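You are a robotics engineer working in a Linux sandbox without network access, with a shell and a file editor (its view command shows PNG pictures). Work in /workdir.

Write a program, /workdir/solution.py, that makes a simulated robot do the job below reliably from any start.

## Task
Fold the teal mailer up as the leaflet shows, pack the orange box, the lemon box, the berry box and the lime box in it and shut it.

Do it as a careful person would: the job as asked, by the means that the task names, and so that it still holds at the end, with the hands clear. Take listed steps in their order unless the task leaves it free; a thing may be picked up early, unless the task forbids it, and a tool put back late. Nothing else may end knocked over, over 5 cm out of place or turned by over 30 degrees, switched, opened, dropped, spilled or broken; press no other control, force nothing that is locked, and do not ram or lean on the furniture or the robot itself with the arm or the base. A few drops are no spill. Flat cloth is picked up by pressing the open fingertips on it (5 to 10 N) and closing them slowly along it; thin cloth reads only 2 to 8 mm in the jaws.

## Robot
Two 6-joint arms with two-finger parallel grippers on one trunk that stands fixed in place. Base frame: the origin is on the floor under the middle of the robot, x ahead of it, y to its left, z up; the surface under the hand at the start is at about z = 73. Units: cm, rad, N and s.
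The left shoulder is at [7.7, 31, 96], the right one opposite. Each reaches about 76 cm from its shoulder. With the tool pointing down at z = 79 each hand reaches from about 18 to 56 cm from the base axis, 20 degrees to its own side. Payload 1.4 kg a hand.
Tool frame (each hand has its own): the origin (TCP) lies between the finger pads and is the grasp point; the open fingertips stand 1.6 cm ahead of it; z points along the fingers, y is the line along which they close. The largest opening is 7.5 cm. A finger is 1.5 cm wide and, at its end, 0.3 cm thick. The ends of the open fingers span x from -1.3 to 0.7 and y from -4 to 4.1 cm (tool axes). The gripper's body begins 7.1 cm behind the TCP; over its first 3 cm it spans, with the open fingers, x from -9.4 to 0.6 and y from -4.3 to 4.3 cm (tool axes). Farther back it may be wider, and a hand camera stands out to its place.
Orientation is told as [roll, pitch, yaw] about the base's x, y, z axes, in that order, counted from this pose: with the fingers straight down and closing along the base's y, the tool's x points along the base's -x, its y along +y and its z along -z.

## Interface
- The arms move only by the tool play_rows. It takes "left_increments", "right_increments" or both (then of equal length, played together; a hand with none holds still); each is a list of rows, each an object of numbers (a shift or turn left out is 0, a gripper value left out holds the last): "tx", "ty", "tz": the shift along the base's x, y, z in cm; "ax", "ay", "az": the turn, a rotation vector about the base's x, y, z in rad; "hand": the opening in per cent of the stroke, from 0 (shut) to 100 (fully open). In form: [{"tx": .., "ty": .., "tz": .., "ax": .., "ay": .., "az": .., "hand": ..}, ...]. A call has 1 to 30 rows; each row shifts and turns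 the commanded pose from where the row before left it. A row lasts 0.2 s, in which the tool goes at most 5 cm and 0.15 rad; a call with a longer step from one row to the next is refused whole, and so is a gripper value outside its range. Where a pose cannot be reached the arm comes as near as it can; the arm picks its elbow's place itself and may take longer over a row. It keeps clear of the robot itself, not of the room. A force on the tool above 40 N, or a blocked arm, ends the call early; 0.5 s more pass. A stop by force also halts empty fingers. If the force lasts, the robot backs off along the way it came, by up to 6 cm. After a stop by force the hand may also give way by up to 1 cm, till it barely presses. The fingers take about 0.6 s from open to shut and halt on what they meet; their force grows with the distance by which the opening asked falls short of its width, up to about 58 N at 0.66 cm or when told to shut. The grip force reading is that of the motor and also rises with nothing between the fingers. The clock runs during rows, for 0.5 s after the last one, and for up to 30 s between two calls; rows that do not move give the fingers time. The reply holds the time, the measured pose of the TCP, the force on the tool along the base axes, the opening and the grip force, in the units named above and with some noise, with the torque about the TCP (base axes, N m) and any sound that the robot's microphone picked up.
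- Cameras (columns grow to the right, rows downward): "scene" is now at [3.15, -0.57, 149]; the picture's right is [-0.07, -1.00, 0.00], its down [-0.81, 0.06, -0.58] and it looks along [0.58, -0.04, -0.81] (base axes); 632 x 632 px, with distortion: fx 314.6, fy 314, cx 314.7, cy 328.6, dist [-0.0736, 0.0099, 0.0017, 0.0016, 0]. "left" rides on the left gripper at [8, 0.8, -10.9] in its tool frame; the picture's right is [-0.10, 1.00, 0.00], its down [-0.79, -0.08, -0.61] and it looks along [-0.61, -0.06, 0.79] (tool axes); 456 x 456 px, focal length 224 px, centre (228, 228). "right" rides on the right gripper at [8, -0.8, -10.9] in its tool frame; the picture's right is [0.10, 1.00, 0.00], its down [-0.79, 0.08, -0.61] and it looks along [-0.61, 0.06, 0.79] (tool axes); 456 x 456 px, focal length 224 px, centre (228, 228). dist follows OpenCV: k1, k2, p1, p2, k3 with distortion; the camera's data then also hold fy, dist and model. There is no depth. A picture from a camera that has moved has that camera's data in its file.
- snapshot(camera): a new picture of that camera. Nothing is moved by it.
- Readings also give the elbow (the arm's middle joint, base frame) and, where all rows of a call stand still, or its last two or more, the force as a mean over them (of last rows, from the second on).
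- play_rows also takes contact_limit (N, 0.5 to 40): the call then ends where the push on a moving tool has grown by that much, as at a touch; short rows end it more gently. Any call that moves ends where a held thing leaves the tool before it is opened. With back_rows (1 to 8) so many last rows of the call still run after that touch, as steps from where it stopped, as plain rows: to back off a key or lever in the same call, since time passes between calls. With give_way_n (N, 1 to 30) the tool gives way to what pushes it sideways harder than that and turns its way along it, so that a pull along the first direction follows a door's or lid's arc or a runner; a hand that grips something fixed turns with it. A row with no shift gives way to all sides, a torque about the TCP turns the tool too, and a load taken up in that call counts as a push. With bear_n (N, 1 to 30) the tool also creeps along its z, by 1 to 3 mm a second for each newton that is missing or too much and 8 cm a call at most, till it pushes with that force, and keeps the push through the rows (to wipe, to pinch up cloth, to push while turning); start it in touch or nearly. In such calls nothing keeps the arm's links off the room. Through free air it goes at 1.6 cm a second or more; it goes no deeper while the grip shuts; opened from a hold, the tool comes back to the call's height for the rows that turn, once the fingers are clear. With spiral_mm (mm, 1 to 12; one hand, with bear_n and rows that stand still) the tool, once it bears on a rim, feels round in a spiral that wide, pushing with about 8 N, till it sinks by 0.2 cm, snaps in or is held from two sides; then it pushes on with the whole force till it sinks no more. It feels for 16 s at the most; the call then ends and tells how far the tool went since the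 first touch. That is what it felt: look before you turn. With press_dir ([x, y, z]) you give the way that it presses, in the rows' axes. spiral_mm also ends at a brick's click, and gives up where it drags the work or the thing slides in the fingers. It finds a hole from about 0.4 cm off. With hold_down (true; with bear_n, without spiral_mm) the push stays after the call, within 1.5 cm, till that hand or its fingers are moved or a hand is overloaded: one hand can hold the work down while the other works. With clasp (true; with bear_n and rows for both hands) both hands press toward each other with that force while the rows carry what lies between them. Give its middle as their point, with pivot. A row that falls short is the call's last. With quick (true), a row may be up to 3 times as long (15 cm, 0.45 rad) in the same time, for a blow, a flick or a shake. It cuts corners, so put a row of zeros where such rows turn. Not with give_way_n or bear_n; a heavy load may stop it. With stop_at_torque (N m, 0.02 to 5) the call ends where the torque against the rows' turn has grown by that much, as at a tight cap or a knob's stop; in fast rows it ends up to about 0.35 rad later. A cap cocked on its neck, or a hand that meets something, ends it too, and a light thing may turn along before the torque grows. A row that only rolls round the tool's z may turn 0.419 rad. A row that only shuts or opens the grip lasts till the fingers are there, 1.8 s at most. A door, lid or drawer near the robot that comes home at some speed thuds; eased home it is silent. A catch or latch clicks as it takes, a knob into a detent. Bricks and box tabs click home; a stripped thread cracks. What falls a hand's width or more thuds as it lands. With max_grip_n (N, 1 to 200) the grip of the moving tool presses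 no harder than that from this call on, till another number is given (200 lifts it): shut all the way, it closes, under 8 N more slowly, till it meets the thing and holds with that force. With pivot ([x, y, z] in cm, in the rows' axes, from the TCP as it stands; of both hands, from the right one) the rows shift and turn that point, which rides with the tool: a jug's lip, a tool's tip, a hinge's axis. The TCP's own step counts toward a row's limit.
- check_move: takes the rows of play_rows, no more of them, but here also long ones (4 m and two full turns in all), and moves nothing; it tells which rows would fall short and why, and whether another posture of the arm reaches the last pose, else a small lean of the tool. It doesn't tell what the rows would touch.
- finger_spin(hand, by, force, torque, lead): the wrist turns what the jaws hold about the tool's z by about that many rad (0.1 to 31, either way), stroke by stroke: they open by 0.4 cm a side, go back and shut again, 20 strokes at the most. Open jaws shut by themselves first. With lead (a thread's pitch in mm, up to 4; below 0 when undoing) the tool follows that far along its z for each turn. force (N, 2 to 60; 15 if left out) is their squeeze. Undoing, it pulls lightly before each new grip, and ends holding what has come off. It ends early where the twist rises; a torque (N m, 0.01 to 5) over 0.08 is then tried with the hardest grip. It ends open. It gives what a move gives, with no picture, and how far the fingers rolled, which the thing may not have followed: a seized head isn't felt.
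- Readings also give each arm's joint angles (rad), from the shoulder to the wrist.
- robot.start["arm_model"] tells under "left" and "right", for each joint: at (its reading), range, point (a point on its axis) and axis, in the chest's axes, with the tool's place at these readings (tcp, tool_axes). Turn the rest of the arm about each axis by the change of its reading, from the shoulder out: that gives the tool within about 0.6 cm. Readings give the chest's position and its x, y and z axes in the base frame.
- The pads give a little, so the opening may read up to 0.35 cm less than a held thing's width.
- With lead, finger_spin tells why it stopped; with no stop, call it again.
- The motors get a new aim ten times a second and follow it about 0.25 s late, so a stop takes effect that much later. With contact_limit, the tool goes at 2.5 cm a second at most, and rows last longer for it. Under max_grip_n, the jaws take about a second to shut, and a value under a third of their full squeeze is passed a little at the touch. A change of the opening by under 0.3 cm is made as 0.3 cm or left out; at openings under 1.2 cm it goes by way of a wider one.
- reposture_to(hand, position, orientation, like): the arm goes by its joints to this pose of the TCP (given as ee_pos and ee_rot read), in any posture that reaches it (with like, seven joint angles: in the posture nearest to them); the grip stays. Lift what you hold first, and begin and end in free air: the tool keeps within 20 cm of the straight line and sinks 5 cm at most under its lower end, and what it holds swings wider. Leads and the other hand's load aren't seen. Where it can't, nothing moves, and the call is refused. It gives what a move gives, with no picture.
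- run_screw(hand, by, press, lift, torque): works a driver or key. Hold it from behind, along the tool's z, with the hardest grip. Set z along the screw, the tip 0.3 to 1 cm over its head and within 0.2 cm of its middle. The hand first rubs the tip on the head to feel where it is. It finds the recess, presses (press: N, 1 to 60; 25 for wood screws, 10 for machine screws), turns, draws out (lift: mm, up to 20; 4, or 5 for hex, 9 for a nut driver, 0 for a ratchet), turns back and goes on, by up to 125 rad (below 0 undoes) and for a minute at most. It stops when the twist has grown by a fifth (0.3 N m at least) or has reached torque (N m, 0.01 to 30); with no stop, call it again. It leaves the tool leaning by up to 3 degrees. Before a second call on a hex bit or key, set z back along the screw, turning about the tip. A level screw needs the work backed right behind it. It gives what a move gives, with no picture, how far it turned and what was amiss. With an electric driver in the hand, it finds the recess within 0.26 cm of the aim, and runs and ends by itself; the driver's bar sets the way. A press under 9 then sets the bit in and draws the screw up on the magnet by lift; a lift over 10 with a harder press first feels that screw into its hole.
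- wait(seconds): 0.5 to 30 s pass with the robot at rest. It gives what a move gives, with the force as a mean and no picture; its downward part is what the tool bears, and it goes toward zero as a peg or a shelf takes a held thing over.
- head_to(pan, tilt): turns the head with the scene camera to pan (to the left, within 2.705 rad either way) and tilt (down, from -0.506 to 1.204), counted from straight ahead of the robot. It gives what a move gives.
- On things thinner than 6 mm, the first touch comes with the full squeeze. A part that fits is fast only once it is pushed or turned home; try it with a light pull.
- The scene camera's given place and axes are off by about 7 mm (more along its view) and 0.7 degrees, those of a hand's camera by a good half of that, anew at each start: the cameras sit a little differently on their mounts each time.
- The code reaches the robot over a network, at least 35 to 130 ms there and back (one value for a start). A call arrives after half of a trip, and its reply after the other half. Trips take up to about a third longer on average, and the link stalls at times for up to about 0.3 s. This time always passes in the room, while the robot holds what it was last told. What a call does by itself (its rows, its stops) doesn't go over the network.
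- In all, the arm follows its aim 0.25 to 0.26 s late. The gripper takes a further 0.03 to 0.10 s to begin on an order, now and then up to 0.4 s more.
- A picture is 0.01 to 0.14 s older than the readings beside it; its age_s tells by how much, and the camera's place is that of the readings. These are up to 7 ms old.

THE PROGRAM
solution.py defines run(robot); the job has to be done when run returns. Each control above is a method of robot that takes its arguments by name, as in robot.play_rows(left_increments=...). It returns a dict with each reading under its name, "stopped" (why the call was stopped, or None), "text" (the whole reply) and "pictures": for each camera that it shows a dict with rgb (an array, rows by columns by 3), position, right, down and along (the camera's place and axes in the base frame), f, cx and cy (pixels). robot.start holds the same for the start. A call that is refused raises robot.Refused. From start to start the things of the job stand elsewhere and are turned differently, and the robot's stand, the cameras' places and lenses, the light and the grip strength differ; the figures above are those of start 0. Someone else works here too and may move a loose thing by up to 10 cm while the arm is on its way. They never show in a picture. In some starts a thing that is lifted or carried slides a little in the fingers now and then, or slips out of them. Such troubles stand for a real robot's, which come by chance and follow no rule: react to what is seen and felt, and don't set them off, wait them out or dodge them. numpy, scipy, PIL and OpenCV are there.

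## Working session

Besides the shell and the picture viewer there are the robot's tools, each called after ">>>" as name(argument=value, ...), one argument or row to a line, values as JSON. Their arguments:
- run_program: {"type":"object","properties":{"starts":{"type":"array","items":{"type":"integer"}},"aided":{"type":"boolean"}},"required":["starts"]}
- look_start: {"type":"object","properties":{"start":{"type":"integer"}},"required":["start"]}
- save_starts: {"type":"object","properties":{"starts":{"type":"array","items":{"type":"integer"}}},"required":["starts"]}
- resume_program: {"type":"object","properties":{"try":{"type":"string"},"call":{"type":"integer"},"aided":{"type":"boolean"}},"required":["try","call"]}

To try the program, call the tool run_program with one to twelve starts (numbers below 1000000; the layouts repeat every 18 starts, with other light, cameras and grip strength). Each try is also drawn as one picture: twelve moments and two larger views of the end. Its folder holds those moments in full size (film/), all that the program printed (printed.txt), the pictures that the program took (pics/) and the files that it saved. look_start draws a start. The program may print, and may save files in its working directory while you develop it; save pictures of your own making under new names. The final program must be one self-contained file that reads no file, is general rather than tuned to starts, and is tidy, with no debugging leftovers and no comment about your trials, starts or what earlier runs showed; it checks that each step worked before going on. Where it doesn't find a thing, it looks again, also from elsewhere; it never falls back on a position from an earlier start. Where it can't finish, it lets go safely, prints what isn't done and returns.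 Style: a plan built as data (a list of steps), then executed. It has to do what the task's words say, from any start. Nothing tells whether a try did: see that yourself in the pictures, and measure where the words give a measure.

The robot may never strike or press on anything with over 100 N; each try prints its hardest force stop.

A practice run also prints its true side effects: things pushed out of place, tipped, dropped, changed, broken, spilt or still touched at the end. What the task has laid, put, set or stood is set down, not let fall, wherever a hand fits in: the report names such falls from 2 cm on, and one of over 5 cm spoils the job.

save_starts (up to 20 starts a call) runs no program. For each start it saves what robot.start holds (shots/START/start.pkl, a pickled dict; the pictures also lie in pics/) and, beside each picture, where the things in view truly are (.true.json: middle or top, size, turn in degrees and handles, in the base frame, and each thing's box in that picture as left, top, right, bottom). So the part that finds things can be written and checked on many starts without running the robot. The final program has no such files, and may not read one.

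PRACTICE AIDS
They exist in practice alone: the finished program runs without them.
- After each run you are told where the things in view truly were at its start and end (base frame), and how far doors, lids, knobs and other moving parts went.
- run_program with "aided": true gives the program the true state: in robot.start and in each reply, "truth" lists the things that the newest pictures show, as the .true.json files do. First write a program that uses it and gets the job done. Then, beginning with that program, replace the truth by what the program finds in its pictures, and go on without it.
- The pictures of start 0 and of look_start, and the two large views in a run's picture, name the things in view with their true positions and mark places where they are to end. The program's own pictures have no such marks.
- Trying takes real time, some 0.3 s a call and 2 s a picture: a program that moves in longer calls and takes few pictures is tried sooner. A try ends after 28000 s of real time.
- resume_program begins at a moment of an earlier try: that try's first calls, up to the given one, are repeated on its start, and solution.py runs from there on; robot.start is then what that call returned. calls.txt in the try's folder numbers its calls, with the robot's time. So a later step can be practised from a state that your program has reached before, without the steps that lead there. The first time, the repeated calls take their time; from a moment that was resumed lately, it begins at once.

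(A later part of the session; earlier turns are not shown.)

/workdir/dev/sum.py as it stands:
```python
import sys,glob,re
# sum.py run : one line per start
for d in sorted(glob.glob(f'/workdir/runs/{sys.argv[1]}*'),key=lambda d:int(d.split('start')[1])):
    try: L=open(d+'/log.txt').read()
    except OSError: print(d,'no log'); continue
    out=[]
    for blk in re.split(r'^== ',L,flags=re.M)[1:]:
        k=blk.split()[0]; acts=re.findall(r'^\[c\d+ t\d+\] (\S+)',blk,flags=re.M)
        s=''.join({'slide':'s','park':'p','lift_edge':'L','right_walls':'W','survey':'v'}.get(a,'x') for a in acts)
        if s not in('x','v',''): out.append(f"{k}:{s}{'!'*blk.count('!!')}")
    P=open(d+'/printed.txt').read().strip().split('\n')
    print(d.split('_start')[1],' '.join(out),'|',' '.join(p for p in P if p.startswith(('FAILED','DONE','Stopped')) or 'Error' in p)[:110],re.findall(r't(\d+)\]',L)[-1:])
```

>>> run_program(
  starts=[71,72,73,74,75,76,78,81,83,85],
  aided=true,
)

```text
start 71: the program ran to its end; ended at 1681 s after 868 calls; force stops 0; side effects: none; picture: runs/177_start71/film.png
truly, at the start (base frame, cm): teal mailer middle [37.8, -15.7, 73.1], turned -80.0 degrees; orange box middle [47.4, 18.1, 73.9], turned -54.0 degrees; teal mailer inside top [38.2, -15.6, 73.2], turned -80.0 degrees; lemon box middle [49.4, -37.9, 73.9], turned -55.0 degrees; berry box middle [57.3, 18.2, 73.9], turned -109.0 degrees; lime box middle [46.9, -29.6, 74.0], turned 170.0 degrees; cracked liner middle [44.5, -54.0, 81.7], turned 90.0 degrees; mill crank middle [44.0, 45.3, 76.1], turned -90.0 degrees; flask cup middle [42.5, -70.0, 89.6], turned -90.0 degrees; ring burr middle [38.5, 53.5, 74.3], turned -120.0 degrees; domed thumb nut middle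 [50.0, 42.0, 75.0], turned 90.0 degrees; setting wheel middle [50.0, 48.3, 74.4], turned 90.0 degrees; parts board middle [50.0, 45.0, 74.1], turned -90.0 degrees; flask casing middle [42.5, -70.0, 80.5], turned -90.0 degrees; mill spindle middle [56.0, 48.5, 80.0], turned 90.0 degrees; teal mailer right front ear middle [32.5, -26.9, 73.1], turned to -0.0 degrees (shut 90.0, open 0.0)
truly, at the end (base frame, cm): cracked liner middle [44.5, -54.0, 81.7], turned 90.0 degrees; mill crank middle [44.0, 45.3, 76.1], turned -90.0 degrees; ring burr middle [38.5, 53.5, 74.3], turned -120.0 degrees; flask cup middle [42.5, -70.0, 89.6], turned -90.0 degrees; domed thumb nut middle [50.0, 42.0, 75.0], turned 90.0 degrees; setting wheel middle [50.0, 48.3, 74.4], turned 90.0 degrees; parts board middle [50.0, 45.0, 74.1], turned -90.0 degrees; mill spindle middle [56.0, 48.5, 80.0], turned 90.0 degrees; flask casing middle [42.5, -70.0, 80.5], turned -90.0 degrees; teal mailer right wall top middle [43.0, -13.5, 78.1], turned to 87.5 degrees (shut 90.0, open 0.0); cone burr middle [56.0, 42.0, 75.1], turned 90.0 degrees; teal mailer right outer wall middle [43.0, -13.7, 75.6], turned to 89.5 degrees (shut 90.0, open 0.0); teal mailer right inner wall middle [43.0, -13.2, 75.7], turned to 91.7 degrees (shut 90.0, open 0.0); mill body middle [52.0, 65.0, 76.5], turned -90.0 degrees; teal mailer front wall middle [37.9, -5.5, 75.6], turned to 89.2 degrees (shut 90.0, open 0.0)
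truly, parts that move: teal mailer right front ear turns from 90 (shut) to 0 (open) degrees: -0 at the start, -28.6 to 151.9 on the way, 89.4 at the end; teal mailer right inner wall turns from 90 (shut) to 0 (open) degrees: 0 at the start, -0.4 to 106.7 on the way, 91.7 at the end; teal mailer right wall top turns from 90 (shut) to 0 (open) degrees: 0 at the start, -0.4 to 100.4 on the way, 87.5 at the end; teal mailer right outer wall turns from 90 (shut) to 0 (open) degrees: -0 at the start, -0.2 to 90.5 on the way, 89.5 at the end; teal mailer left inner wall turns from 90 (shut) to 0 (open) degrees: -0 at the start, -0 to 106.9 on the way, 86.9 at the end; teal mailer left wall top turns from 90 (shut) to 0 (open) degrees: -0 at the start, -0.6 to 102 on the way, 92.2 at the end; teal mailer left outer wall turns from 90 (shut) to 0 (open) degrees: -0 at the start, -3.2 to 90.5 on the way, 89.5 at the end; teal mailer left back ear turns from 90 (shut) to 0 (open) degrees: 0 at the start, -11.7 to 141.3 on the way, 89.4 at the end
DONE 26
c 868 cpu 220 {'survey': 2, 'park': 3, 'slide flat': 2, 'lift_edge right wing': 3, 'slide upright': 3, 'lift_edge right front ear': 3, 'lift_edge right inner': 3}

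start 72: the program ran to its end; ended at 1477 s after 757 calls; force stops 0; side effects: none; picture: runs/177_start72/film.png
truly, at the start (base frame, cm): teal mailer middle [37.1, -0.8, 73.1], turned -73.0 degrees; orange box middle [58.7, 29.6, 73.9], turned -70.0 degrees; teal mailer inside top [37.4, -0.7, 73.2], turned -73.0 degrees; lemon box middle [55.3, -36.3, 73.9], turned -177.0 degrees; berry box middle [52.1, 15.4, 74.1], turned 45.0 degrees; lime box middle [53.8, -25.6, 73.9], turned -147.0 degrees; mill crank middle [44.0, 50.3, 76.1], turned -90.0 degrees; teal mailer right front ear middle [33.1, -12.6, 73.1], turned to -0.0 degrees (shut 90.0, open 0.0); teal mailer right wall top middle [41.1, -13.7, 73.1], turned to -0.0 degrees (shut 90.0, open 0.0); teal mailer right inner wall middle [41.8, -16.3, 73.1], turned to -0.0 degrees (shut 90.0, open 0.0); teal mailer right outer wall middle [40.2, -11.1, 73.1], turned to -0.0 degrees (shut 90.0, open 0.0); ring burr middle [38.5, 58.5, 74.3], turned -120.0 degrees; teal mailer right back ear middle [47.0, -8.3, 73.1], turned to 0.0 degrees (shut 90.0, open 0.0); teal mailer front wall middle [30.0, -2.9, 73.1], turned to -0.0 degrees (shut 90.0, open 0.0); domed thumb nut middle [50.0, 47.0, 75.0], turned 90.0 degrees; setting wheel middle [50.0, 53.3, 74.4], turned 90.0 degrees
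truly, at the end (base frame, cm): cracked liner middle [44.5, -49.0, 81.7], turned 90.0 degrees; flask cup middle [42.5, -65.0, 89.6], turned -90.0 degrees; mill crank middle [44.0, 50.3, 76.1], turned -90.0 degrees; ring burr middle [38.5, 58.5, 74.3], turned -120.0 degrees; domed thumb nut middle [50.0, 47.0, 75.0], turned 90.0 degrees; flask casing middle [42.5, -65.0, 80.5], turned -90.0 degrees; parts board middle [50.0, 50.0, 74.1], turned -90.0 degrees; setting wheel middle [50.0, 53.3, 74.4], turned 90.0 degrees; mill spindle middle [56.0, 53.5, 80.0], turned 90.0 degrees; cone burr middle [56.0, 47.0, 75.1], turned 90.0 degrees; teal mailer right wall top middle [42.4, -9.6, 78.1], turned to 88.2 degrees (shut 90.0, open 0.0); teal mailer right outer wall middle [42.4, -9.8, 75.6], turned to 89.5 degrees (shut 90.0, open 0.0); teal mailer right inner wall middle [42.4, -9.3, 75.7], turned to 91.0 degrees (shut 90.0, open 0.0); teal mailer left wall top middle [42.4, 6.6, 78.1], turned to 92.1 degrees (shut 90.0, open 0.0)
truly, parts that move: teal mailer right front ear turns from 90 (shut) to 0 (open) degrees: -0 at the start, -26.2 to 153.9 on the way, 89.4 at the end; teal mailer right wall top turns from 90 (shut) to 0 (open) degrees: -0 at the start, -0.4 to 101.5 on the way, 88.2 at the end; teal mailer right inner wall turns from 90 (shut) to 0 (open) degrees: -0 at the start, -0 to 107.5 on the way, 91 at the end; teal mailer right outer wall turns from 90 (shut) to 0 (open) degrees: -0 at the start, -0.2 to 90.5 on the way, 89.5 at the end; teal mailer right back ear turns from 90 (shut) to 0 (open) degrees: 0 at the start, -8.6 to 145.5 on the way, 89.4 at the end; teal mailer front wall turns from 90 (shut) to 0 (open) degrees: -0 at the start, -0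 to 148.1 on the way, 89.1 at the end; teal mailer left inner wall turns from 90 (shut) to 0 (open) degrees: 0 at the start, 0 to 109.3 on the way, 87.1 at the end; teal mailer back wall turns from 90 (shut) to 0 (open) degrees: -0 at the start, -0.1 to 144.7 on the way, 90.2 at the end
lift the right side's edge: a move was cut short: stopped in row 4 (right hand): the held thing left the tool; the commanded pose is now the measured one
lift the left side's edge: a move was cut short: stopped in row 4 (left hand): the held thing left the tool; the commanded pose is now the measured one
DONE 26
c 757 cpu 185 {'survey': 2, 'park': 2, 'raise_back': 2, 'slide upright': 2, 'lift_edge right inner': 2, 'lift_edge left inner': 2}

start 73: the program ran to its end; ended at 1604 s after 829 calls; force stops 0; side effects: none; picture: runs/177_start73/film.png
truly, at the start (base frame, cm): teal mailer middle [48.8, 7.8, 73.1], turned -94.0 degrees; orange box middle [56.3, 28.4, 73.9], turned -66.0 degrees; teal mailer inside top [49.2, 7.8, 73.2], turned -94.0 degrees; lemon box middle [61.4, -24.0, 73.9], turned -153.0 degrees; berry box middle [65.8, 13.0, 74.1], turned -151.0 degrees; lime box middle [51.0, -29.8, 73.9], turned -26.0 degrees; teal mailer left front ear middle [42.4, 18.4, 73.1], turned to -0.0 degrees (shut 90.0, open 0.0); teal mailer front wall middle [41.5, 8.3, 73.1], turned to -0.0 degrees (shut 90.0, open 0.0); teal mailer right front ear middle [40.9, -1.8, 73.1], turned to -0.0 degrees (shut 90.0, open 0.0); teal mailer left outer wall middle [49.6, 18.5, 73.1], turned to 0.0 degrees (shut 90.0, open 0.0); teal mailer left wall top middle [49.8, 21.3, 73.1], turned to 0.0 degrees (shut 90.0, open 0.0); teal mailer right inner wall middle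 [47.7, -8.4, 73.1], turned to -0.0 degrees (shut 90.0, open 0.0); teal mailer right wall top middle [47.9, -5.7, 73.1], turned to -0.0 degrees (shut 90.0, open 0.0); teal mailer left inner wall middle [50.0, 23.9, 73.1], turned to 0.0 degrees (shut 90.0, open 0.0); teal mailer right outer wall middle [48.1, -3.0, 73.1], turned to -0.0 degrees (shut 90.0, open 0.0); teal mailer left back ear middle [56.8, 17.4, 73.1], turned to 0.0 degrees (shut 90.0, open 0.0)
truly, at the end (base frame, cm): cracked liner middle [54.5, -49.0, 81.7], turned 90.0 degrees; flask cup middle [52.5, -65.0, 89.6], turned -90.0 degrees; mill crank middle [54.0, 50.3, 76.1], turned -90.0 degrees; flask casing middle [52.5, -65.0, 80.5], turned -90.0 degrees; teal mailer right wall top middle [42.0, -9.1, 78.1], turned to 92.5 degrees (shut 90.0, open 0.0); teal mailer right outer wall middle [42.0, -9.3, 75.6], turned to 89.5 degrees (shut 90.0, open 0.0); domed thumb nut middle [60.0, 47.0, 75.0], turned 90.0 degrees; teal mailer right inner wall middle [42.0, -8.8, 75.6], turned to 86.6 degrees (shut 90.0, open 0.0); teal mailer left wall top middle [41.1, 7.0, 78.1], turned to 89.1 degrees (shut 90.0, open 0.0); setting wheel middle [60.0, 53.3, 74.4], turned 90.0 degrees; parts board middle [60.0, 50.0, 74.1], turned -90.0 degrees; teal mailer left outer wall middle [41.1, 7.3, 75.6], turned to 89.5 degrees (shut 90.0, open 0.0)
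truly, parts that move: teal mailer left front ear turns from 90 (shut) to 0 (open) degrees: -0 at the start, -27 to 151.9 on the way, 89.4 at the end; teal mailer front wall turns from 90 (shut) to 0 (open) degrees: -0 at the start, -0 to 148.6 on the way, 89.1 at the end; teal mailer right front ear turns from 90 (shut) to 0 (open) degrees: -0 at the start, -27.3 to 153.4 on the way, 89.4 at the end; teal mailer left outer wall turns from 90 (shut) to 0 (open) degrees: 0 at the start, -1.5 to 90.5 on the way, 89.5 at the end; teal mailer left wall top turns from 90 (shut) to 0 (open) degrees: 0 at the start, -0.8 to 102.7 on the way, 89.1 at the end; teal mailer right inner wall turns from 90 (shut) to 0 (open) degrees: -0 at the start, -0 to 108.2 on the way, 86.6 at the end; teal mailer right wall top turns from 90 (shut) to 0 (open) degrees: -0 at the start, -0.1 to 102.1 on the way, 92.5 at the end; teal mailer left inner wall turns from 90 (shut) to 0 (open) degrees: 0 at the start, 0 to 109.3 on the way, 90 at the end
DONE 26
c 829 cpu 208 {'survey': 2, 'park': 3, 'slide flat': 3, 'lift_edge right wing': 2, 'slide upright': 3, 'lift_edge right front ear': 2, 'lift_edge right inner': 2, 'lift_edge left inner': 2}

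start 74: the program ran to its end; ended at 1472 s after 796 calls; force stops 0; side effects: none; picture: runs/177_start74/film.png
truly, at the start (base frame, cm): teal mailer middle [41.1, 15.0, 73.1], turned -100.0 degrees; orange box middle [40.6, 33.1, 74.1], turned -78.0 degrees; teal mailer inside top [41.5, 14.9, 73.2], turned -100.0 degrees; lemon box middle [56.2, -17.9, 73.9], turned -141.0 degrees; berry box middle [54.0, 40.4, 73.9], turned -19.0 degrees; lime box middle [45.2, -16.0, 73.9], turned -7.0 degrees; teal mailer left front ear middle [35.7, 26.2, 73.1], turned to -0.0 degrees (shut 90.0, open 0.0); teal mailer front wall middle [33.8, 16.2, 73.1], turned to 0.0 degrees (shut 90.0, open 0.0); teal mailer left outer wall middle [42.9, 25.6, 73.1], turned to -0.0 degrees (shut 90.0, open 0.0); teal mailer left wall top middle [43.4, 28.3, 73.1], turned to -0.0 degrees (shut 90.0, open 0.0); teal mailer left inner wall middle [43.8, 30.9, 73.1], turned to 0.0 degrees (shut 90.0, open 0.0); cracked liner middle [49.5, -39.0, 81.7], turned 90.0 degrees; teal mailer left back ear middle [49.9, 23.8, 73.1], turned to 0.0 degrees (shut 90.0, open 0.0); teal mailer back wall middle [48.4, 13.7, 73.1], turned to 0.0 degrees (shut 90.0, open 0.0); teal mailer right front ear middle [32.3, 6.2, 73.1], turned to 0.0 degrees (shut 90.0, open 0.0); flask casing middle [47.5, -55.0, 80.5], turned -90.0 degrees
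truly, at the end (base frame, cm): flask cup middle [47.5, -55.0, 89.6], turned -90.0 degrees; cracked liner middle [49.5, -39.0, 81.7], turned 90.0 degrees; flask casing middle [47.5, -55.0, 80.5], turned -90.0 degrees; mill crank middle [49.0, 60.3, 76.1], turned -90.0 degrees; teal mailer left wall top middle [42.1, 10.5, 78.1], turned to 92.0 degrees (shut 90.0, open 0.0); domed thumb nut middle [55.0, 57.0, 75.0], turned 90.0 degrees; ring burr middle [43.5, 68.5, 74.3], turned -120.0 degrees; teal mailer left outer wall middle [42.1, 10.8, 75.6], turned to 89.5 degrees (shut 90.0, open 0.0); teal mailer left inner wall middle [42.1, 10.3, 75.7], turned to 87.1 degrees (shut 90.0, open 0.0); parts board middle [55.0, 60.0, 74.1], turned -90.0 degrees; teal mailer right wall top middle [41.9, -5.6, 78.1], turned to 93.8 degrees (shut 90.0, open 0.0)
truly, parts that move: teal mailer left front ear turns from 90 (shut) to 0 (open) degrees: -0 at the start, -27.7 to 154.7 on the way, 89.4 at the end; teal mailer front wall turns from 90 (shut) to 0 (open) degrees: 0 at the start, 0 to 149.9 on the way, 89.1 at the end; teal mailer left outer wall turns from 90 (shut) to 0 (open) degrees: -0 at the start, -3.9 to 90.5 on the way, 89.5 at the end; teal mailer left wall top turns from 90 (shut) to 0 (open) degrees: -0 at the start, -0.7 to 103.3 on the way, 92 at the end; teal mailer left inner wall turns from 90 (shut) to 0 (open) degrees: 0 at the start, 0 to 107.1 on the way, 87.1 at the end; teal mailer left back ear turns from 90 (shut) to 0 (open) degrees: 0 at the start, -6.9 to 142.2 on the way, 89.4 at the end; teal mailer back wall turns from 90 (shut) to 0 (open) degrees: 0 at the start, -0.2 to 143.9 on the way, 90.6 at the end; teal mailer right front ear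 turns from 90 (shut) to 0 (open) degrees: 0 at the start, -28.2 to 156 on the way, 89.4 at the end
DONE 26
c 796 cpu 196 {'survey': 2, 'park': 3, 'slide flat': 3, 'lift_edge right wing': 2, 'slide upright': 3, 'lift_edge right front ear': 2}

start 75: the program ran to its end; ended at 1561 s after 791 calls; force stops 0; side effects: none; picture: runs/177_start75/film.png
truly, at the start (base frame, cm): teal mailer middle [43.3, -1.9, 73.1], turned -56.0 degrees; orange box middle [56.4, 30.6, 73.9], turned -11.0 degrees; teal mailer inside top [43.6, -1.6, 73.2], turned -56.0 degrees; lemon box middle [47.3, -26.7, 73.9], turned -168.0 degrees; berry box middle [69.2, 22.3, 73.9], turned 143.0 degrees; lime box middle [60.8, -21.5, 73.9], turned -82.0 degrees; teal mailer left inner wall middle [34.2, 11.5, 73.1], turned to -0.0 degrees (shut 90.0, open 0.0); teal mailer left wall top middle [35.7, 9.3, 73.1], turned to -0.0 degrees (shut 90.0, open 0.0); teal mailer left outer wall middle [37.2, 7.1, 73.1], turned to -0.0 degrees (shut 90.0, open 0.0); teal mailer left front ear middle [31.6, 2.5, 73.1], turned to -0.0 degrees (shut 90.0, open 0.0); teal mailer left back ear middle [43.6, 10.6, 73.1], turned to 0.0 degrees (shut 90.0, open 0.0); teal mailer front wall middle [37.2, -6.0, 73.1], turned to 0.0 degrees (shut 90.0, open 0.0); teal mailer left lid wing middle [50.4, 14.1, 73.1], turned to 0.0 degrees (shut 90.0, open 0.0); teal mailer back wall middle [49.4, 2.3, 73.1], turned to -0.0 degrees (shut 90.0, open 0.0); flask cup middle [52.5, -60.0, 89.6], turned -90.0 degrees; teal mailer lid middle [55.4, 6.4, 73.1], turned to -0.0 degrees (shut 90.0, open 0.0)
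truly, at the end (base frame, cm): flask cup middle [52.5, -60.0, 89.6], turned -90.0 degrees; cracked liner middle [54.5, -44.0, 81.7], turned 90.0 degrees; flask casing middle [52.5, -60.0, 80.5], turned -90.0 degrees; mill crank middle [54.0, 55.3, 76.1], turned -90.0 degrees; teal mailer left wall top middle [42.0, 10.8, 78.1], turned to 89.5 degrees (shut 90.0, open 0.0); teal mailer left outer wall middle [42.0, 11.1, 75.6], turned to 89.5 degrees (shut 90.0, open 0.0); teal mailer left inner wall middle [42.1, 10.5, 75.7], turned to 89.7 degrees (shut 90.0, open 0.0); domed thumb nut middle [60.0, 52.0, 75.0], turned 90.0 degrees; teal mailer right wall top middle [42.7, -5.3, 78.1], turned to 88.0 degrees (shut 90.0, open 0.0)
truly, parts that move: teal mailer left inner wall turns from 90 (shut) to 0 (open) degrees: -0 at the start, -0 to 106.3 on the way, 89.7 at the end; teal mailer left wall top turns from 90 (shut) to 0 (open) degrees: -0 at the start, -0.8 to 103.2 on the way, 89.5 at the end; teal mailer left outer wall turns from 90 (shut) to 0 (open) degrees: -0 at the start, -1.8 to 90.5 on the way, 89.5 at the end; teal mailer left front ear turns from 90 (shut) to 0 (open) degrees: -0 at the start, -24.7 to 153.2 on the way, 89.4 at the end; teal mailer left back ear turns from 90 (shut) to 0 (open) degrees: 0 at the start, -7.4 to 143.4 on the way, 89.4 at the end; teal mailer front wall turns from 90 (shut) to 0 (open) degrees: 0 at the start, 0 to 147.7 on the way, 89.1 at the end; teal mailer left lid wing turns from 90 (shut) to 0 (open) degrees: 0 at the start, 0 to 151.8 on the way, 89.6 at the end; teal mailer back wall turns from 90 (shut) to 0 (open) degrees: -0 at the start, -0.1 to 144.1 on the way, 90.2 at the end
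lift the left side's edge: a move was cut short: stopped in row 4 (left hand): the held thing left the tool; the commanded pose is now the measured one
DONE 26
c 791 cpu 188 {'survey': 2, 'park': 2, 'slide flat': 2, 'slide upright': 3, 'lift_edge right front ear': 2, 'lift_edge left inner': 2, 'crease_tuck': 2}

start 76: the program ran to its end; ended at 1455 s after 732 calls; force stops 0; side effects: none; picture: runs/177_start76/film.png
truly, at the start (base frame, cm): teal mailer middle [41.3, -4.6, 73.1], turned -123.0 degrees; orange box middle [55.4, 28.7, 73.9], turned 22.0 degrees; teal mailer inside top [41.6, -4.9, 73.2], turned -123.0 degrees; lemon box middle [58.5, -27.0, 73.9], turned -8.0 degrees; berry box middle [67.8, 20.0, 73.9], turned -137.0 degrees; lime box middle [64.4, -16.7, 74.0], turned -178.0 degrees; teal mailer left front ear middle [40.8, 7.8, 73.1], turned to -0.0 degrees (shut 90.0, open 0.0); teal mailer front wall middle [35.1, -0.6, 73.1], turned to -0.0 degrees (shut 90.0, open 0.0); teal mailer right inner wall middle [32.4, -18.2, 73.1], turned to -0.0 degrees (shut 90.0, open 0.0); teal mailer right wall top middle [33.9, -16.0, 73.1], turned to -0.0 degrees (shut 90.0, open 0.0); teal mailer right front ear middle [29.7, -9.2, 73.1], turned to -0.0 degrees (shut 90.0, open 0.0); teal mailer right outer wall middle [35.4, -13.7, 73.1], turned to -0.0 degrees (shut 90.0, open 0.0); teal mailer left outer wall middle [47.2, 4.4, 73.1], turned to -0.0 degrees (shut 90.0, open 0.0); teal mailer left wall top middle [48.7, 6.7, 73.1], turned to 0.0 degrees (shut 90.0, open 0.0); teal mailer left inner wall middle [50.1, 8.9, 73.1], turned to 0.0 degrees (shut 90.0, open 0.0); teal mailer right back ear middle [41.8, -17.1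, 73.1], turned to 0.0 degrees (shut 90.0, open 0.0)
truly, at the end (base frame, cm): flask cup middle [52.5, -60.0, 89.6], turned -90.0 degrees; cracked liner middle [54.5, -44.0, 81.7], turned 90.0 degrees; flask casing middle [52.5, -60.0, 80.5], turned -90.0 degrees; mill crank middle [54.0, 55.3, 76.1], turned -90.0 degrees; teal mailer left wall top middle [40.9, 9.9, 78.1], turned to 93.0 degrees (shut 90.0, open 0.0); ring burr middle [48.5, 63.5, 74.3], turned -120.0 degrees; teal mailer left outer wall middle [40.9, 10.2, 75.6], turned to 89.5 degrees (shut 90.0, open 0.0); teal mailer left inner wall middle [40.9, 9.6, 75.6], turned to 86.1 degrees (shut 90.0, open 0.0); domed thumb nut middle [60.0, 52.0, 75.0], turned 90.0 degrees; teal mailer right wall top middle [41.0, -6.2, 78.1], turned to 93.1 degrees (shut 90.0, open 0.0)
truly, parts that move: teal mailer left front ear turns from 90 (shut) to 0 (open) degrees: -0 at the start, -27.7 to 152.4 on the way, 89.4 at the end; teal mailer front wall turns from 90 (shut) to 0 (open) degrees: -0 at the start, -0 to 149.9 on the way, 89.2 at the end; teal mailer right inner wall turns from 90 (shut) to 0 (open) degrees: -0 at the start, -0 to 108.5 on the way, 86.1 at the end; teal mailer right wall top turns from 90 (shut) to 0 (open) degrees: -0 at the start, -0.1 to 99.1 on the way, 93.1 at the end; teal mailer right front ear turns from 90 (shut) to 0 (open) degrees: -0 at the start, -27.9 to 154.7 on the way, 89.4 at the end; teal mailer right outer wall turns from 90 (shut) to 0 (open) degrees: -0 at the start, -0.2 to 90.5 on the way, 89.5 at the end; teal mailer left outer wall turns from 90 (shut) to 0 (open) degrees: -0 at the start, -1.2 to 90.5 on the way, 89.5 at the end; teal mailer left wall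 top turns from 90 (shut) to 0 (open) degrees: 0 at the start, -0.9 to 103.2 on the way, 93 at the end
pack the lime box: the box is not in the jaws
DONE 26
c 732 cpu 189 {'survey': 2, 'park': 2, 'slide flat': 2, 'slide upright': 3, 'lift_edge right inner': 2, 'pack lime': 2}

start 78: the program ran to its end; ended at 1727 s after 876 calls; force stops 0; side effects: none; picture: runs/177_start78/film.png
truly, at the start (base frame, cm): teal mailer middle [33.7, -12.1, 73.1], turned -125.0 degrees; orange box middle [38.4, 22.9, 73.9], turned 16.0 degrees; teal mailer inside top [34.0, -12.3, 73.2], turned -125.0 degrees; lemon box middle [35.7, -34.9, 73.9], turned 110.0 degrees; berry box middle [59.0, 20.3, 73.9], turned 101.0 degrees; lime box middle [51.1, -29.2, 74.1], turned 41.0 degrees; teal mailer right back ear middle [33.8, -24.6, 73.1], turned to 0.0 degrees (shut 90.0, open 0.0); teal mailer right lid wing middle [40.5, -28.2, 73.1], turned to 0.0 degrees (shut 90.0, open 0.0); teal mailer left front ear middle [33.6, 0.3, 73.1], turned to -0.0 degrees (shut 90.0, open 0.0); teal mailer right wall top middle [25.9, -23.2, 73.1], turned to -0.0 degrees (shut 90.0, open 0.0); teal mailer right outer wall middle [27.5, -21.0, 73.1], turned to 0.0 degrees (shut 90.0, open 0.0); teal mailer right inner wall middle [24.4, -25.4, 73.1], turned to -0.0 degrees (shut 90.0, open 0.0); teal mailer front wall middle [27.6, -7.9, 73.1], turned to 0.0 degrees (shut 90.0, open 0.0); cracked liner middle [39.5, -49.0, 81.7], turned 90.0 degrees; teal mailer back wall middle [39.7, -16.4, 73.1], turned to -0.0 degrees (shut 90.0, open 0.0); teal mailer lid middle [45.7, -20.5, 73.1], turned to -0.0 degrees (shut 90.0, open 0.0)
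truly, at the end (base frame, cm): cracked liner middle [39.5, -49.0, 81.7], turned 90.0 degrees; flask cup middle [37.5, -65.0, 89.6], turned -90.0 degrees; mill crank middle [39.0, 50.3, 76.1], turned -90.0 degrees; domed thumb nut middle [45.0, 47.0, 75.0], turned 90.0 degrees; ring burr middle [33.5, 58.5, 74.3], turned -120.0 degrees; flask casing middle [37.5, -65.0, 80.5], turned -90.0 degrees; parts board middle [45.0, 50.0, 74.1], turned -90.0 degrees; setting wheel middle [45.0, 53.3, 74.4], turned 90.0 degrees; cone burr middle [51.0, 47.0, 75.1], turned 90.0 degrees; teal mailer right wall top middle [44.2, -9.3, 78.1], turned to 88.1 degrees (shut 90.0, open 0.0); mill body middle [47.0, 70.0, 76.5], turned -90.0 degrees; teal mailer left wall top middle [43.6, 6.8, 78.1], turned to 88.5 degrees (shut 90.0, open 0.0); teal mailer right outer wall middle [44.2, -9.6, 75.6], turned to 89.5 degrees (shut 90.0, open 0.0); teal mailer right inner wall middle [44.2, -9.0, 75.7], turned to 91.0 degrees (shut 90.0, open 0.0); teal mailer left outer wall middle [43.6, 7.0, 75.6], turned to 89.5 degrees (shut 90.0, open 0.0)
truly, parts that move: teal mailer right back ear turns from 90 (shut) to 0 (open) degrees: 0 at the start, -6.4 to 141.7 on the way, 89.4 at the end; teal mailer right lid wing turns from 90 (shut) to 0 (open) degrees: 0 at the start, -19.7 to 155.2 on the way, 91.8 at the end; teal mailer left front ear turns from 90 (shut) to 0 (open) degrees: -0 at the start, -27.8 to 152.7 on the way, 89.4 at the end; teal mailer right wall top turns from 90 (shut) to 0 (open) degrees: -0 at the start, -0.1 to 95.3 on the way, 88.1 at the end; teal mailer right outer wall turns from 90 (shut) to 0 (open) degrees: 0 at the start, -0.2 to 90.6 on the way, 89.5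 at the end; teal mailer right inner wall turns from 90 (shut) to 0 (open) degrees: -0 at the start, -0 to 108.5 on the way, 91 at the end; teal mailer front wall turns from 90 (shut) to 0 (open) degrees: 0 at the start, 0 to 150 on the way, 89.1 at the end; teal mailer back wall turns from 90 (shut) to 0 (open) degrees: -0 at the start, -0.3 to 143.1 on the way, 90.2 at the end
DONE 26
c 876 cpu 218 {'survey': 2, 'park': 3, 'slide flat': 3, 'lift_edge right wing': 2, 'slide upright': 4, 'lift_edge right front ear': 4, 'lift_edge right inner': 2, 'crease_wing left': 2}

start 81: the program ran to its end; ended at 1495 s after 785 calls; force stops 0; side effects: none; picture: runs/177_start81/film.png
truly, at the start (base frame, cm): teal mailer middle [28.0, -2.5, 73.1], turned -90.0 degrees; orange box middle [39.0, 30.8, 73.9], turned 124.0 degrees; teal mailer inside top [28.4, -2.5, 73.2], turned -90.0 degrees; lemon box middle [38.3, -18.2, 73.9], turned -162.0 degrees; berry box middle [50.4, 26.1, 73.9], turned -176.0 degrees; lime box middle [52.3, -29.6, 73.9], turned 120.0 degrees; teal mailer right outer wall middle [28.0, -13.3, 73.1], turned to -0.0 degrees (shut 90.0, open 0.0); teal mailer right wall top middle [28.0, -16.0, 73.1], turned to -0.0 degrees (shut 90.0, open 0.0); teal mailer right inner wall middle [28.0, -18.7, 73.1], turned to -0.0 degrees (shut 90.0, open 0.0); teal mailer right back ear middle [35.2, -12.6, 73.1], turned to 0.0 degrees (shut 90.0, open 0.0); teal mailer right front ear middle [20.8, -12.6, 73.1], turned to -0.0 degrees (shut 90.0, open 0.0); mill crank middle [39.0, 50.3, 76.1], turned -90.0 degrees; teal mailer back wall middle [35.4, -2.5, 73.1], turned to -0.0 degrees (shut 90.0, open 0.0); teal mailer right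 lid wing middle [42.9, -11.8, 73.1], turned to 0.0 degrees (shut 90.0, open 0.0); ring burr middle [33.5, 58.5, 74.3], turned -120.0 degrees; teal mailer front wall middle [20.7, -2.4, 73.1], turned to 0.0 degrees (shut 90.0, open 0.0)
truly, at the end (base frame, cm): cracked liner middle [39.5, -49.0, 81.7], turned 90.0 degrees; flask cup middle [37.5, -65.0, 89.6], turned -90.0 degrees; mill crank middle [39.0, 50.3, 76.1], turned -90.0 degrees; domed thumb nut middle [45.0, 47.0, 75.0], turned 90.0 degrees; ring burr middle [33.5, 58.5, 74.3], turned -120.0 degrees; flask casing middle [37.5, -65.0, 80.5], turned -90.0 degrees; parts board middle [45.0, 50.0, 74.1], turned -90.0 degrees; setting wheel middle [45.0, 53.3, 74.4], turned 90.0 degrees; cone burr middle [51.0, 47.0, 75.1], turned 90.0 degrees; teal mailer right wall top middle [42.6, -9.7, 78.1], turned to 89.8 degrees (shut 90.0, open 0.0); mill body middle [47.0, 70.0, 76.5], turned -90.0 degrees; teal mailer right outer wall middle [42.6, -10.0, 75.6], turned to 89.5 degrees (shut 90.0, open 0.0); teal mailer right inner wall middle [42.6, -9.4, 75.7], turned to 89.4 degrees (shut 90.0, open 0.0); teal mailer left wall top middle [42.1, 6.4, 78.1], turned to 86.5 degrees (shut 90.0, open 0.0); teal mailer left outer wall middle [42.1, 6.6, 75.6], turned to 89.5 degrees (shut 90.0, open 0.0)
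truly, parts that move: teal mailer right outer wall turns from 90 (shut) to 0 (open) degrees: -0 at the start, -0.2 to 90.5 on the way, 89.5 at the end; teal mailer right wall top turns from 90 (shut) to 0 (open) degrees: -0 at the start, -1.2 to 102.5 on the way, 89.8 at the end; teal mailer right inner wall turns from 90 (shut) to 0 (open) degrees: -0 at the start, -0.1 to 109.1 on the way, 89.4 at the end; teal mailer right back ear turns from 90 (shut) to 0 (open) degrees: 0 at the start, -6.4 to 144.1 on the way, 89.4 at the end; teal mailer right front ear turns from 90 (shut) to 0 (open) degrees: -0 at the start, -27.7 to 150.8 on the way, 89.4 at the end; teal mailer back wall turns from 90 (shut) to 0 (open) degrees: -0 at the start, -0.2 to 143.4 on the way, 90.3 at the end; teal mailer right lid wing turns from 90 (shut) to 0 (open) degrees: 0 at the start, -20.1 to 137.2 on the way, 88.8 at the end; teal mailer front wall turns from 90 (shut) to 0 (open) degrees: 0 at the start, 0 to 149.6 on the way, 89.1 at the end
lift the right side's edge: a move was cut short: stopped in row 4 (right hand): the held thing left the tool; the commanded pose is now the measured one
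DONE 26
c 785 cpu 199 {'survey': 2, 'park': 3, 'slide upright': 3, 'lift_edge right front ear': 3, 'lift_edge right inner': 2, 'lift_edge left inner': 2}

start 83: the program ran to its end; ended at 1505 s after 767 calls; force stops 0; side effects: none; picture: runs/177_start83/film.png
truly, at the start (base frame, cm): teal mailer middle [28.3, -8.4, 73.1], turned -90.0 degrees; orange box middle [26.4, 13.1, 73.9], turned -13.0 degrees; teal mailer inside top [28.7, -8.3, 73.2], turned -90.0 degrees; lemon box middle [42.1, -37.9, 73.9], turned -35.0 degrees; berry box middle [43.9, 6.7, 74.0], turned 130.0 degrees; lime box middle [25.2, -37.6, 73.9], turned 4.0 degrees; teal mailer left wall top middle [28.2, 5.2, 73.1], turned to 0.0 degrees (shut 90.0, open 0.0); teal mailer left outer wall middle [28.3, 2.4, 73.1], turned to 0.0 degrees (shut 90.0, open 0.0); teal mailer left inner wall middle [28.2, 7.8, 73.1], turned to 0.0 degrees (shut 90.0, open 0.0); teal mailer left front ear middle [21.0, 1.8, 73.1], turned to -0.0 degrees (shut 90.0, open 0.0); teal mailer left back ear middle [35.5, 1.8, 73.1], turned to 0.0 degrees (shut 90.0, open 0.0); teal mailer right inner wall middle [28.3, -24.5, 73.1], turned to -0.0 degrees (shut 90.0, open 0.0); teal mailer front wall middle [20.9, -8.4, 73.1], turned to -0.0 degrees (shut 90.0, open 0.0); teal mailer right wall top middle [28.3, -21.9, 73.1], turned to -0.0 degrees (shut 90.0, open 0.0); teal mailer back wall middle [35.7, -8.3, 73.1], turned to -0.0 degrees (shut 90.0, open 0.0); teal mailer left lid wing middle [43.1, 1.0, 73.1], turned to -0.0 degrees (shut 90.0, open 0.0)
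truly, at the end (base frame, cm): teal mailer middle [41.8, -5.8, 73.1], turned -91.0 degrees; orange box middle [53.0, 19.2, 73.9], turned 2.0 degrees; teal mailer inside top [42.2, -5.8, 73.2], turned -91.0 degrees; lemon box middle [42.1, -37.9, 73.9], turned -35.0 degrees; berry box middle [35.2, -44.4, 73.9], turned 180.0 degrees; lime box middle [25.2, -37.6, 73.9], turned 4.0 degrees; mill crank middle [39.0, 40.3, 76.1], turned -90.0 degrees; ring burr middle [33.5, 48.5, 74.3], turned -120.0 degrees; cracked liner middle [39.5, -59.0, 81.7], turned 90.0 degrees; domed thumb nut middle [45.0, 37.0, 75.0], turned 90.0 degrees; setting wheel middle [45.0, 43.3, 74.4], turned 90.0 degrees; mill spindle middle [51.0, 43.5, 80.0], turned 90.0 degrees; parts board middle [45.0, 40.0, 74.1], turned -90.0 degrees; cone burr middle [51.0, 37.0, 75.1], turned 90.0 degrees; teal mailer right wall top middle [41.7, -17.2, 77.3], turned to 32.6 degrees (shut 90.0, open 0.0); mill body middle [47.0, 60.0, 76.5], turned -90.0 degrees
truly, parts that move: teal mailer left wall top turns from 90 (shut) to 0 (open) degrees: 0 at the start, -0.6 to 0.9 on the way, -0.3 at the end; teal mailer left outer wall turns from 90 (shut) to 0 (open) degrees: 0 at the start, -2.9 to 0.9 on the way, 0.2 at the end; teal mailer left inner wall turns from 90 (shut) to 0 (open) degrees: 0 at the start, 0 to 1.5 on the way, 0.3 at the end; teal mailer left front ear turns from 90 (shut) to 0 (open) degrees: -0 at the start, -31.9 to 152.9 on the way, 89.6 at the end; teal mailer left back ear turns from 90 (shut) to 0 (open) degrees: 0 at the start, -7.1 to 145.7 on the way, 85.2 at the end; teal mailer right inner wall turns from 90 (shut) to 0 (open) degrees: -0 at the start, -0.1 to 137.9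 on the way, 79.3 at the end; teal mailer front wall turns from 90 (shut) to 0 (open) degrees: -0 at the start, -0 to 150.8 on the way, 89.2 at the end; teal mailer right wall top turns from 90 (shut) to 0 (open) degrees: -0 at the start, -0.1 to 61.2 on the way, 32.6 at the end
lift the right side's edge: a move was cut short: stopped in row 4 (right hand): the held thing left the tool; the commanded pose is now the measured one
FAILED 13 could not roll the right side over and latch it
c 767 cpu 165 {'survey': 2, 'park': 2, 'slide upright': 2, 'lift_edge right front ear': 2, 'lift_edge right inner': 2, 'right_walls': 5, 'latch_side right': 5}

start 85: the program ran to its end; ended at 1595 s after 807 calls; force stops 0; side effects: none; picture: runs/177_start85/film.png
truly, at the start (base frame, cm): teal mailer middle [25.4, 5.1, 73.1], turned -85.0 degrees; orange box middle [48.3, 23.4, 73.9], turned -137.0 degrees; teal mailer inside top [25.8, 5.2, 73.2], turned -85.0 degrees; lemon box middle [35.0, -25.8, 73.9], turned -14.0 degrees; berry box middle [36.1, 34.0, 73.9], turned -129.0 degrees; lime box middle [54.0, -22.0, 73.9], turned -68.0 degrees; teal mailer right inner wall middle [26.7, -11.0, 73.1], turned to -0.0 degrees (shut 90.0, open 0.0); teal mailer right wall top middle [26.5, -8.3, 73.1], turned to -0.0 degrees (shut 90.0, open 0.0); teal mailer left back ear middle [31.7, 15.8, 73.1], turned to 0.0 degrees (shut 90.0, open 0.0); teal mailer right back ear middle [33.4, -4.4, 73.1], turned to 0.0 degrees (shut 90.0, open 0.0); teal mailer right outer wall middle [26.3, -5.6, 73.1], turned to -0.0 degrees (shut 90.0, open 0.0); teal mailer left inner wall middle [24.0, 21.3, 73.1], turned to -0.0 degrees (shut 90.0, open 0.0); teal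 mailer left lid wing middle [39.4, 15.6, 73.1], turned to 0.0 degrees (shut 90.0, open 0.0); teal mailer left wall top middle [24.3, 18.6, 73.1], turned to -0.0 degrees (shut 90.0, open 0.0); teal mailer left outer wall middle [24.5, 15.9, 73.1], turned to -0.0 degrees (shut 90.0, open 0.0); teal mailer right lid wing middle [40.9, -2.9, 73.1], turned to 0.0 degrees (shut 90.0, open 0.0)
truly, at the end (base frame, cm): cracked liner middle [39.5, -44.0, 81.7], turned 90.0 degrees; flask cup middle [37.5, -60.0, 89.6], turned -90.0 degrees; flask casing middle [37.5, -60.0, 80.5], turned -90.0 degrees; mill crank middle [39.0, 55.3, 76.1], turned -90.0 degrees; domed thumb nut middle [45.0, 52.0, 75.0], turned 90.0 degrees; ring burr middle [33.5, 63.5, 74.3], turned -120.0 degrees; parts board middle [45.0, 55.0, 74.1], turned -90.0 degrees; mill spindle middle [51.0, 58.5, 80.0], turned 90.0 degrees; cone burr middle [51.0, 52.0, 75.1], turned 90.0 degrees; teal mailer left wall top middle [42.9, 10.8, 78.1], turned to 89.5 degrees (shut 90.0, open 0.0); teal mailer left outer wall middle [42.9, 11.0, 75.6], turned to 89.5 degrees (shut 90.0, open 0.0); teal mailer left inner wall middle [42.9, 10.5, 75.7], turned to 89.7 degrees (shut 90.0, open 0.0); teal mailer right wall top middle [43.1, -5.3, 78.1], turned to 87.7 degrees (shut 90.0, open 0.0)
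truly, parts that move: teal mailer right inner wall turns from 90 (shut) to 0 (open) degrees: -0 at the start, -0 to 108.3 on the way, 91.5 at the end; teal mailer right wall top turns from 90 (shut) to 0 (open) degrees: -0 at the start, -0.2 to 90.6 on the way, 87.7 at the end; teal mailer left back ear turns from 90 (shut) to 0 (open) degrees: 0 at the start, -6 to 144.2 on the way, 89.4 at the end; teal mailer right back ear turns from 90 (shut) to 0 (open) degrees: 0 at the start, -6 to 135.9 on the way, 89.4 at the end; teal mailer right outer wall turns from 90 (shut) to 0 (open) degrees: -0 at the start, -0.2 to 90.5 on the way, 89.5 at the end; teal mailer left inner wall turns from 90 (shut) to 0 (open) degrees: -0 at the start, -0 to 107.7 on the way, 89.7 at the end; teal mailer left lid wing turns from 90 (shut) to 0 (open) degrees: 0 at the start, -1.2 to 154.5 on the way, 91 at the end; teal mailer left wall top turns from 90 (shut) to 0 (open) degrees: -0 at the start, -1.2 to 102.4 on the way, 89.5 at the end
DONE 26
c 807 cpu 194 {'survey': 2, 'park': 2, 'lift_edge right wing': 2, 'slide upright': 3, 'lift_edge right front ear': 3, 'lift_edge right inner': 2, 'crease_tuck': 2}
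```

```bash
cd /workdir; python3 dev/sum.py 177; grep -n "== 13" -A45 runs/177_start83/log.txt | cut -c1-220; for s in 71 72 73 74 75 76 78 81 85; do tail -2 runs/177_start$s/log.txt | tr '\n' ' ' | cut -c1-200; echo; done
```

```text
71 1:pppss 4:LLL 6:s 8:LLLx 12:sx 13:LLLWx 14:Lx 20:sx | DONE 26 ['1623']
72 1:pps 4:L 5:xx 6:s 8:Lx 13:LLWx! 14:LLx! 20:sx | DONE 26 ['1419']
73 1:pppsss 4:LL 6:s 8:LLx 13:LLWx 14:sLLx 23:sx | DONE 26 ['1544']
74 1:pppsss 4:LL 6:s 8:LLx 13:LWx 14:Lx 15:sx 21:sx | DONE 26 ['1418']
75 1:pss 4:L 6:s 8:LLx 13:LWx 14:LLx! 15:psx 21:sx 22:xx | DONE 26 ['1502']
76 1:pss 4:L 6:s 8:Lx 13:LLWx 14:Lx 15:psx 18:xx! 23:sx | DONE 26 ['1397']
78 1:pppsss 4:LL 6:s 8:LLLLx 9:sx 13:LLWx 14:Lx 20:sxx 21:sx | DONE 26 ['1668']
81 1:ppps 4:L 6:s 8:LLLx 9:sx 13:LLWx! 14:LLx 22:sx | DONE 26 ['1438']
83 1:pps 4:L 6:s 8:LLx 13:LLWxWxWxsWxWx! | FAILED 13 could not roll the right side over and latch it ['1404']
85 1:pps 4:LL 6:s 8:LLLx 13:LLWx 14:Lx 15:sx 17:sx 22:xx | DONE 26 ['1536']
44:== 13 c308
45-[c308 t686] lift_edge right inner
46-  o7.46 z-0.28 a0  o6.80 z-0.36 a0  o6.58 z-0.44 a9  o6.47 z-0.35 a16     left-tool 320 stopped in row 4 (right hand):
47-     !! c320 a move was cut short: stopped in row 4 (right hand): the hel 
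48-     -> front=86 back=83 lbe=94 rfe=86 rbe=87 rr=0 ri=2 x=42.0 y=-5.1 ERR ri-8
49-[c327 t720] lift_edge right inner
50-  o7.49 z-0.31 a10  o6.70 z-0.30 a10  o6.61 z-0.50 a20  o6.31 z-0.39 a30  o5.58 z-0.48 a38  o7.48 z0.25 a19     -> lfe=92 rr=5 ri=7 rw=-2 ERR ri-12
51-[c344 t752] right_walls
52-     -> front=92 back=86 tuck=3 lfe=94 rfe=87 rbe=84 ERR ri-11
53-[c373 t806] latch_side right
54-     STOP 421 stopped in row 7 (right hand): the arm was blocked; the comm ([40.28, -13.24, 74.58], [1.0, 0.4, 0.0], 0.62)
55-     -> front=94 lfe=84 rbe=80 ro=53 rr=57 ri=57 y=-5.4 ERR lfe-6 rbe-6 rr+25 ri-23
56-[c432 t908] right_walls
57-     -> front=90 back=86 ERR lfe-5 rbe-6 rr+25 ri-23
58-[c459 t960] latch_side right
59-     STOP 484 stopped in row 7 (right hand): the arm was blocked; the comm ([40.92, -13.6, 75.19], [0.5, 0.9, 0.8], 0.6)
60-     -> front=94 ro=53 rr=57 ri=57 x=42.4 y=-5.8 ERR lfe-4 rbe-6 rr+24 ri-23
61-[c508 t1046] right_walls
62-     -> front=94 back=86 tuck=3 ERR lfe-5 rbe-6 rr+23 ri-23
63-[c536 t1098] latch_side right
64-     STOP 555 stopped in row 7 (right hand): the arm was blocked; the comm ([41.31, -14.02, 74.89], [-0.5, 0.7, 0.3], 0.6)
65-     STOP 563 stopped in row 7 (right hand): the arm was blocked; the comm ([40.96, -14.16, 74.56], [1.3, 0.3, 1.0], 0.62)
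66-     STOP 580 stopped in row 7 (right hand): the arm was blocked; the comm ([41.06, -14.24, 74.61], [0.5, 0.5, 0.1], 0.62)
67-     -> tuck=-1 rfe=88 ro=52 rr=56 ri=56 x=42.9 y=-6.3 ERR lfe-6 rbe-6 rr+23 ri-23
68-[c591 t1194] slide upright
69-     -> rr=57 ri=57 x=42.2 y=-5.0 yaw=-90 ERR lfe-6 rr+25 ri-22
70-[c607 t1215] right_walls
71-     -> front=90 back=86 rw=-2 ERR lfe-7 rbe-6 rr+24 ri-23
72-[c631 t1263] latch_side right
73-     STOP 650 stopped in row 7 (right hand): the arm was blocked; the comm ([41.2, -13.21, 75.12], [0.7, 0.6, 0.9], 0.6)
74-     STOP 659 stopped in row 7 (right hand): the arm was blocked; the comm ([40.78, -13.38, 74.54], [1.0, 0.0, -0.1], 0.62)
75-     -> front=94 lw=-2 rfe=90 ro=52 rr=56 ri=56 y=-5.5 ERR lfe-8 rbe-6 rr+23 ri-23
76-[c683 t1353] right_walls
77-     -> front=94 back=86 ERR lfe-6 rbe-6 rr+24 ri-23
78-[c709 t1404] latch_side right
79-     STOP 730 stopped in row 7 (right hand): the arm was blocked; the comm ([41.38, -13.64, 74.65], [0.4, 0.1, 0.9], 0.61)
80-     STOP 738 stopped in row 7 (right hand): the arm was blocked; the comm ([41.13, -13.76, 74.58], [0.5, 0.1, 0.6], 0.62)
81-     STOP 755 stopped in row 7 (right hand): the arm was blocked; the comm ([40.89, -13.87, 74.55], [0.3, -0.3, 0.1], 0.62)
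82-     -> lid=-2 tuck=2 ro=52 rr=57 ri=57 x=42.6 y=-5.9 ERR lfe-6 rbe-6 rr+24 ri-23
83-FAILED 13 could not roll the right side over and latch it
     -> lid=90 tuck=89 lw=76 rw=74 ERR lw-14 rw-19 == 25 c867 

     -> lid=93 tuck=95 lw=79 rw=79 ERR tuck+7 lw-10 rw-10 == 25 c756 

     -> lid=93 tuck=84 lw=76 rw=79 ERR tuck-4 lw-14 rw-14 == 25 c828 

     -> lid=92 tuck=91 lw=76 rw=76 ERR lw-12 rw-13 == 25 c795 

     -> lid=93 tuck=100 lw=77 rw=79 yaw=-88 ERR tuck+12 lw-13 rw-12 yaw+1.3 == 25 c790 

     -> lid=92 tuck=94 lw=75 rw=76 yaw=-89 ERR tuck+6 lw-22 rw-16 == 25 c731 

     -> lid=89 tuck=90 lw=69 rw=69 x=43.6 ERR lw-21 rw-22 == 25 c875 

     -> lid=93 tuck=95 lw=78 rw=78 ERR tuck+7 lw-11 rw-11 == 25 c784 

     -> lid=87 tuck=91 lw=66 rw=72 x=43.5 ERR lw-26 rw-19 yaw-1.0 == 25 c806 
```

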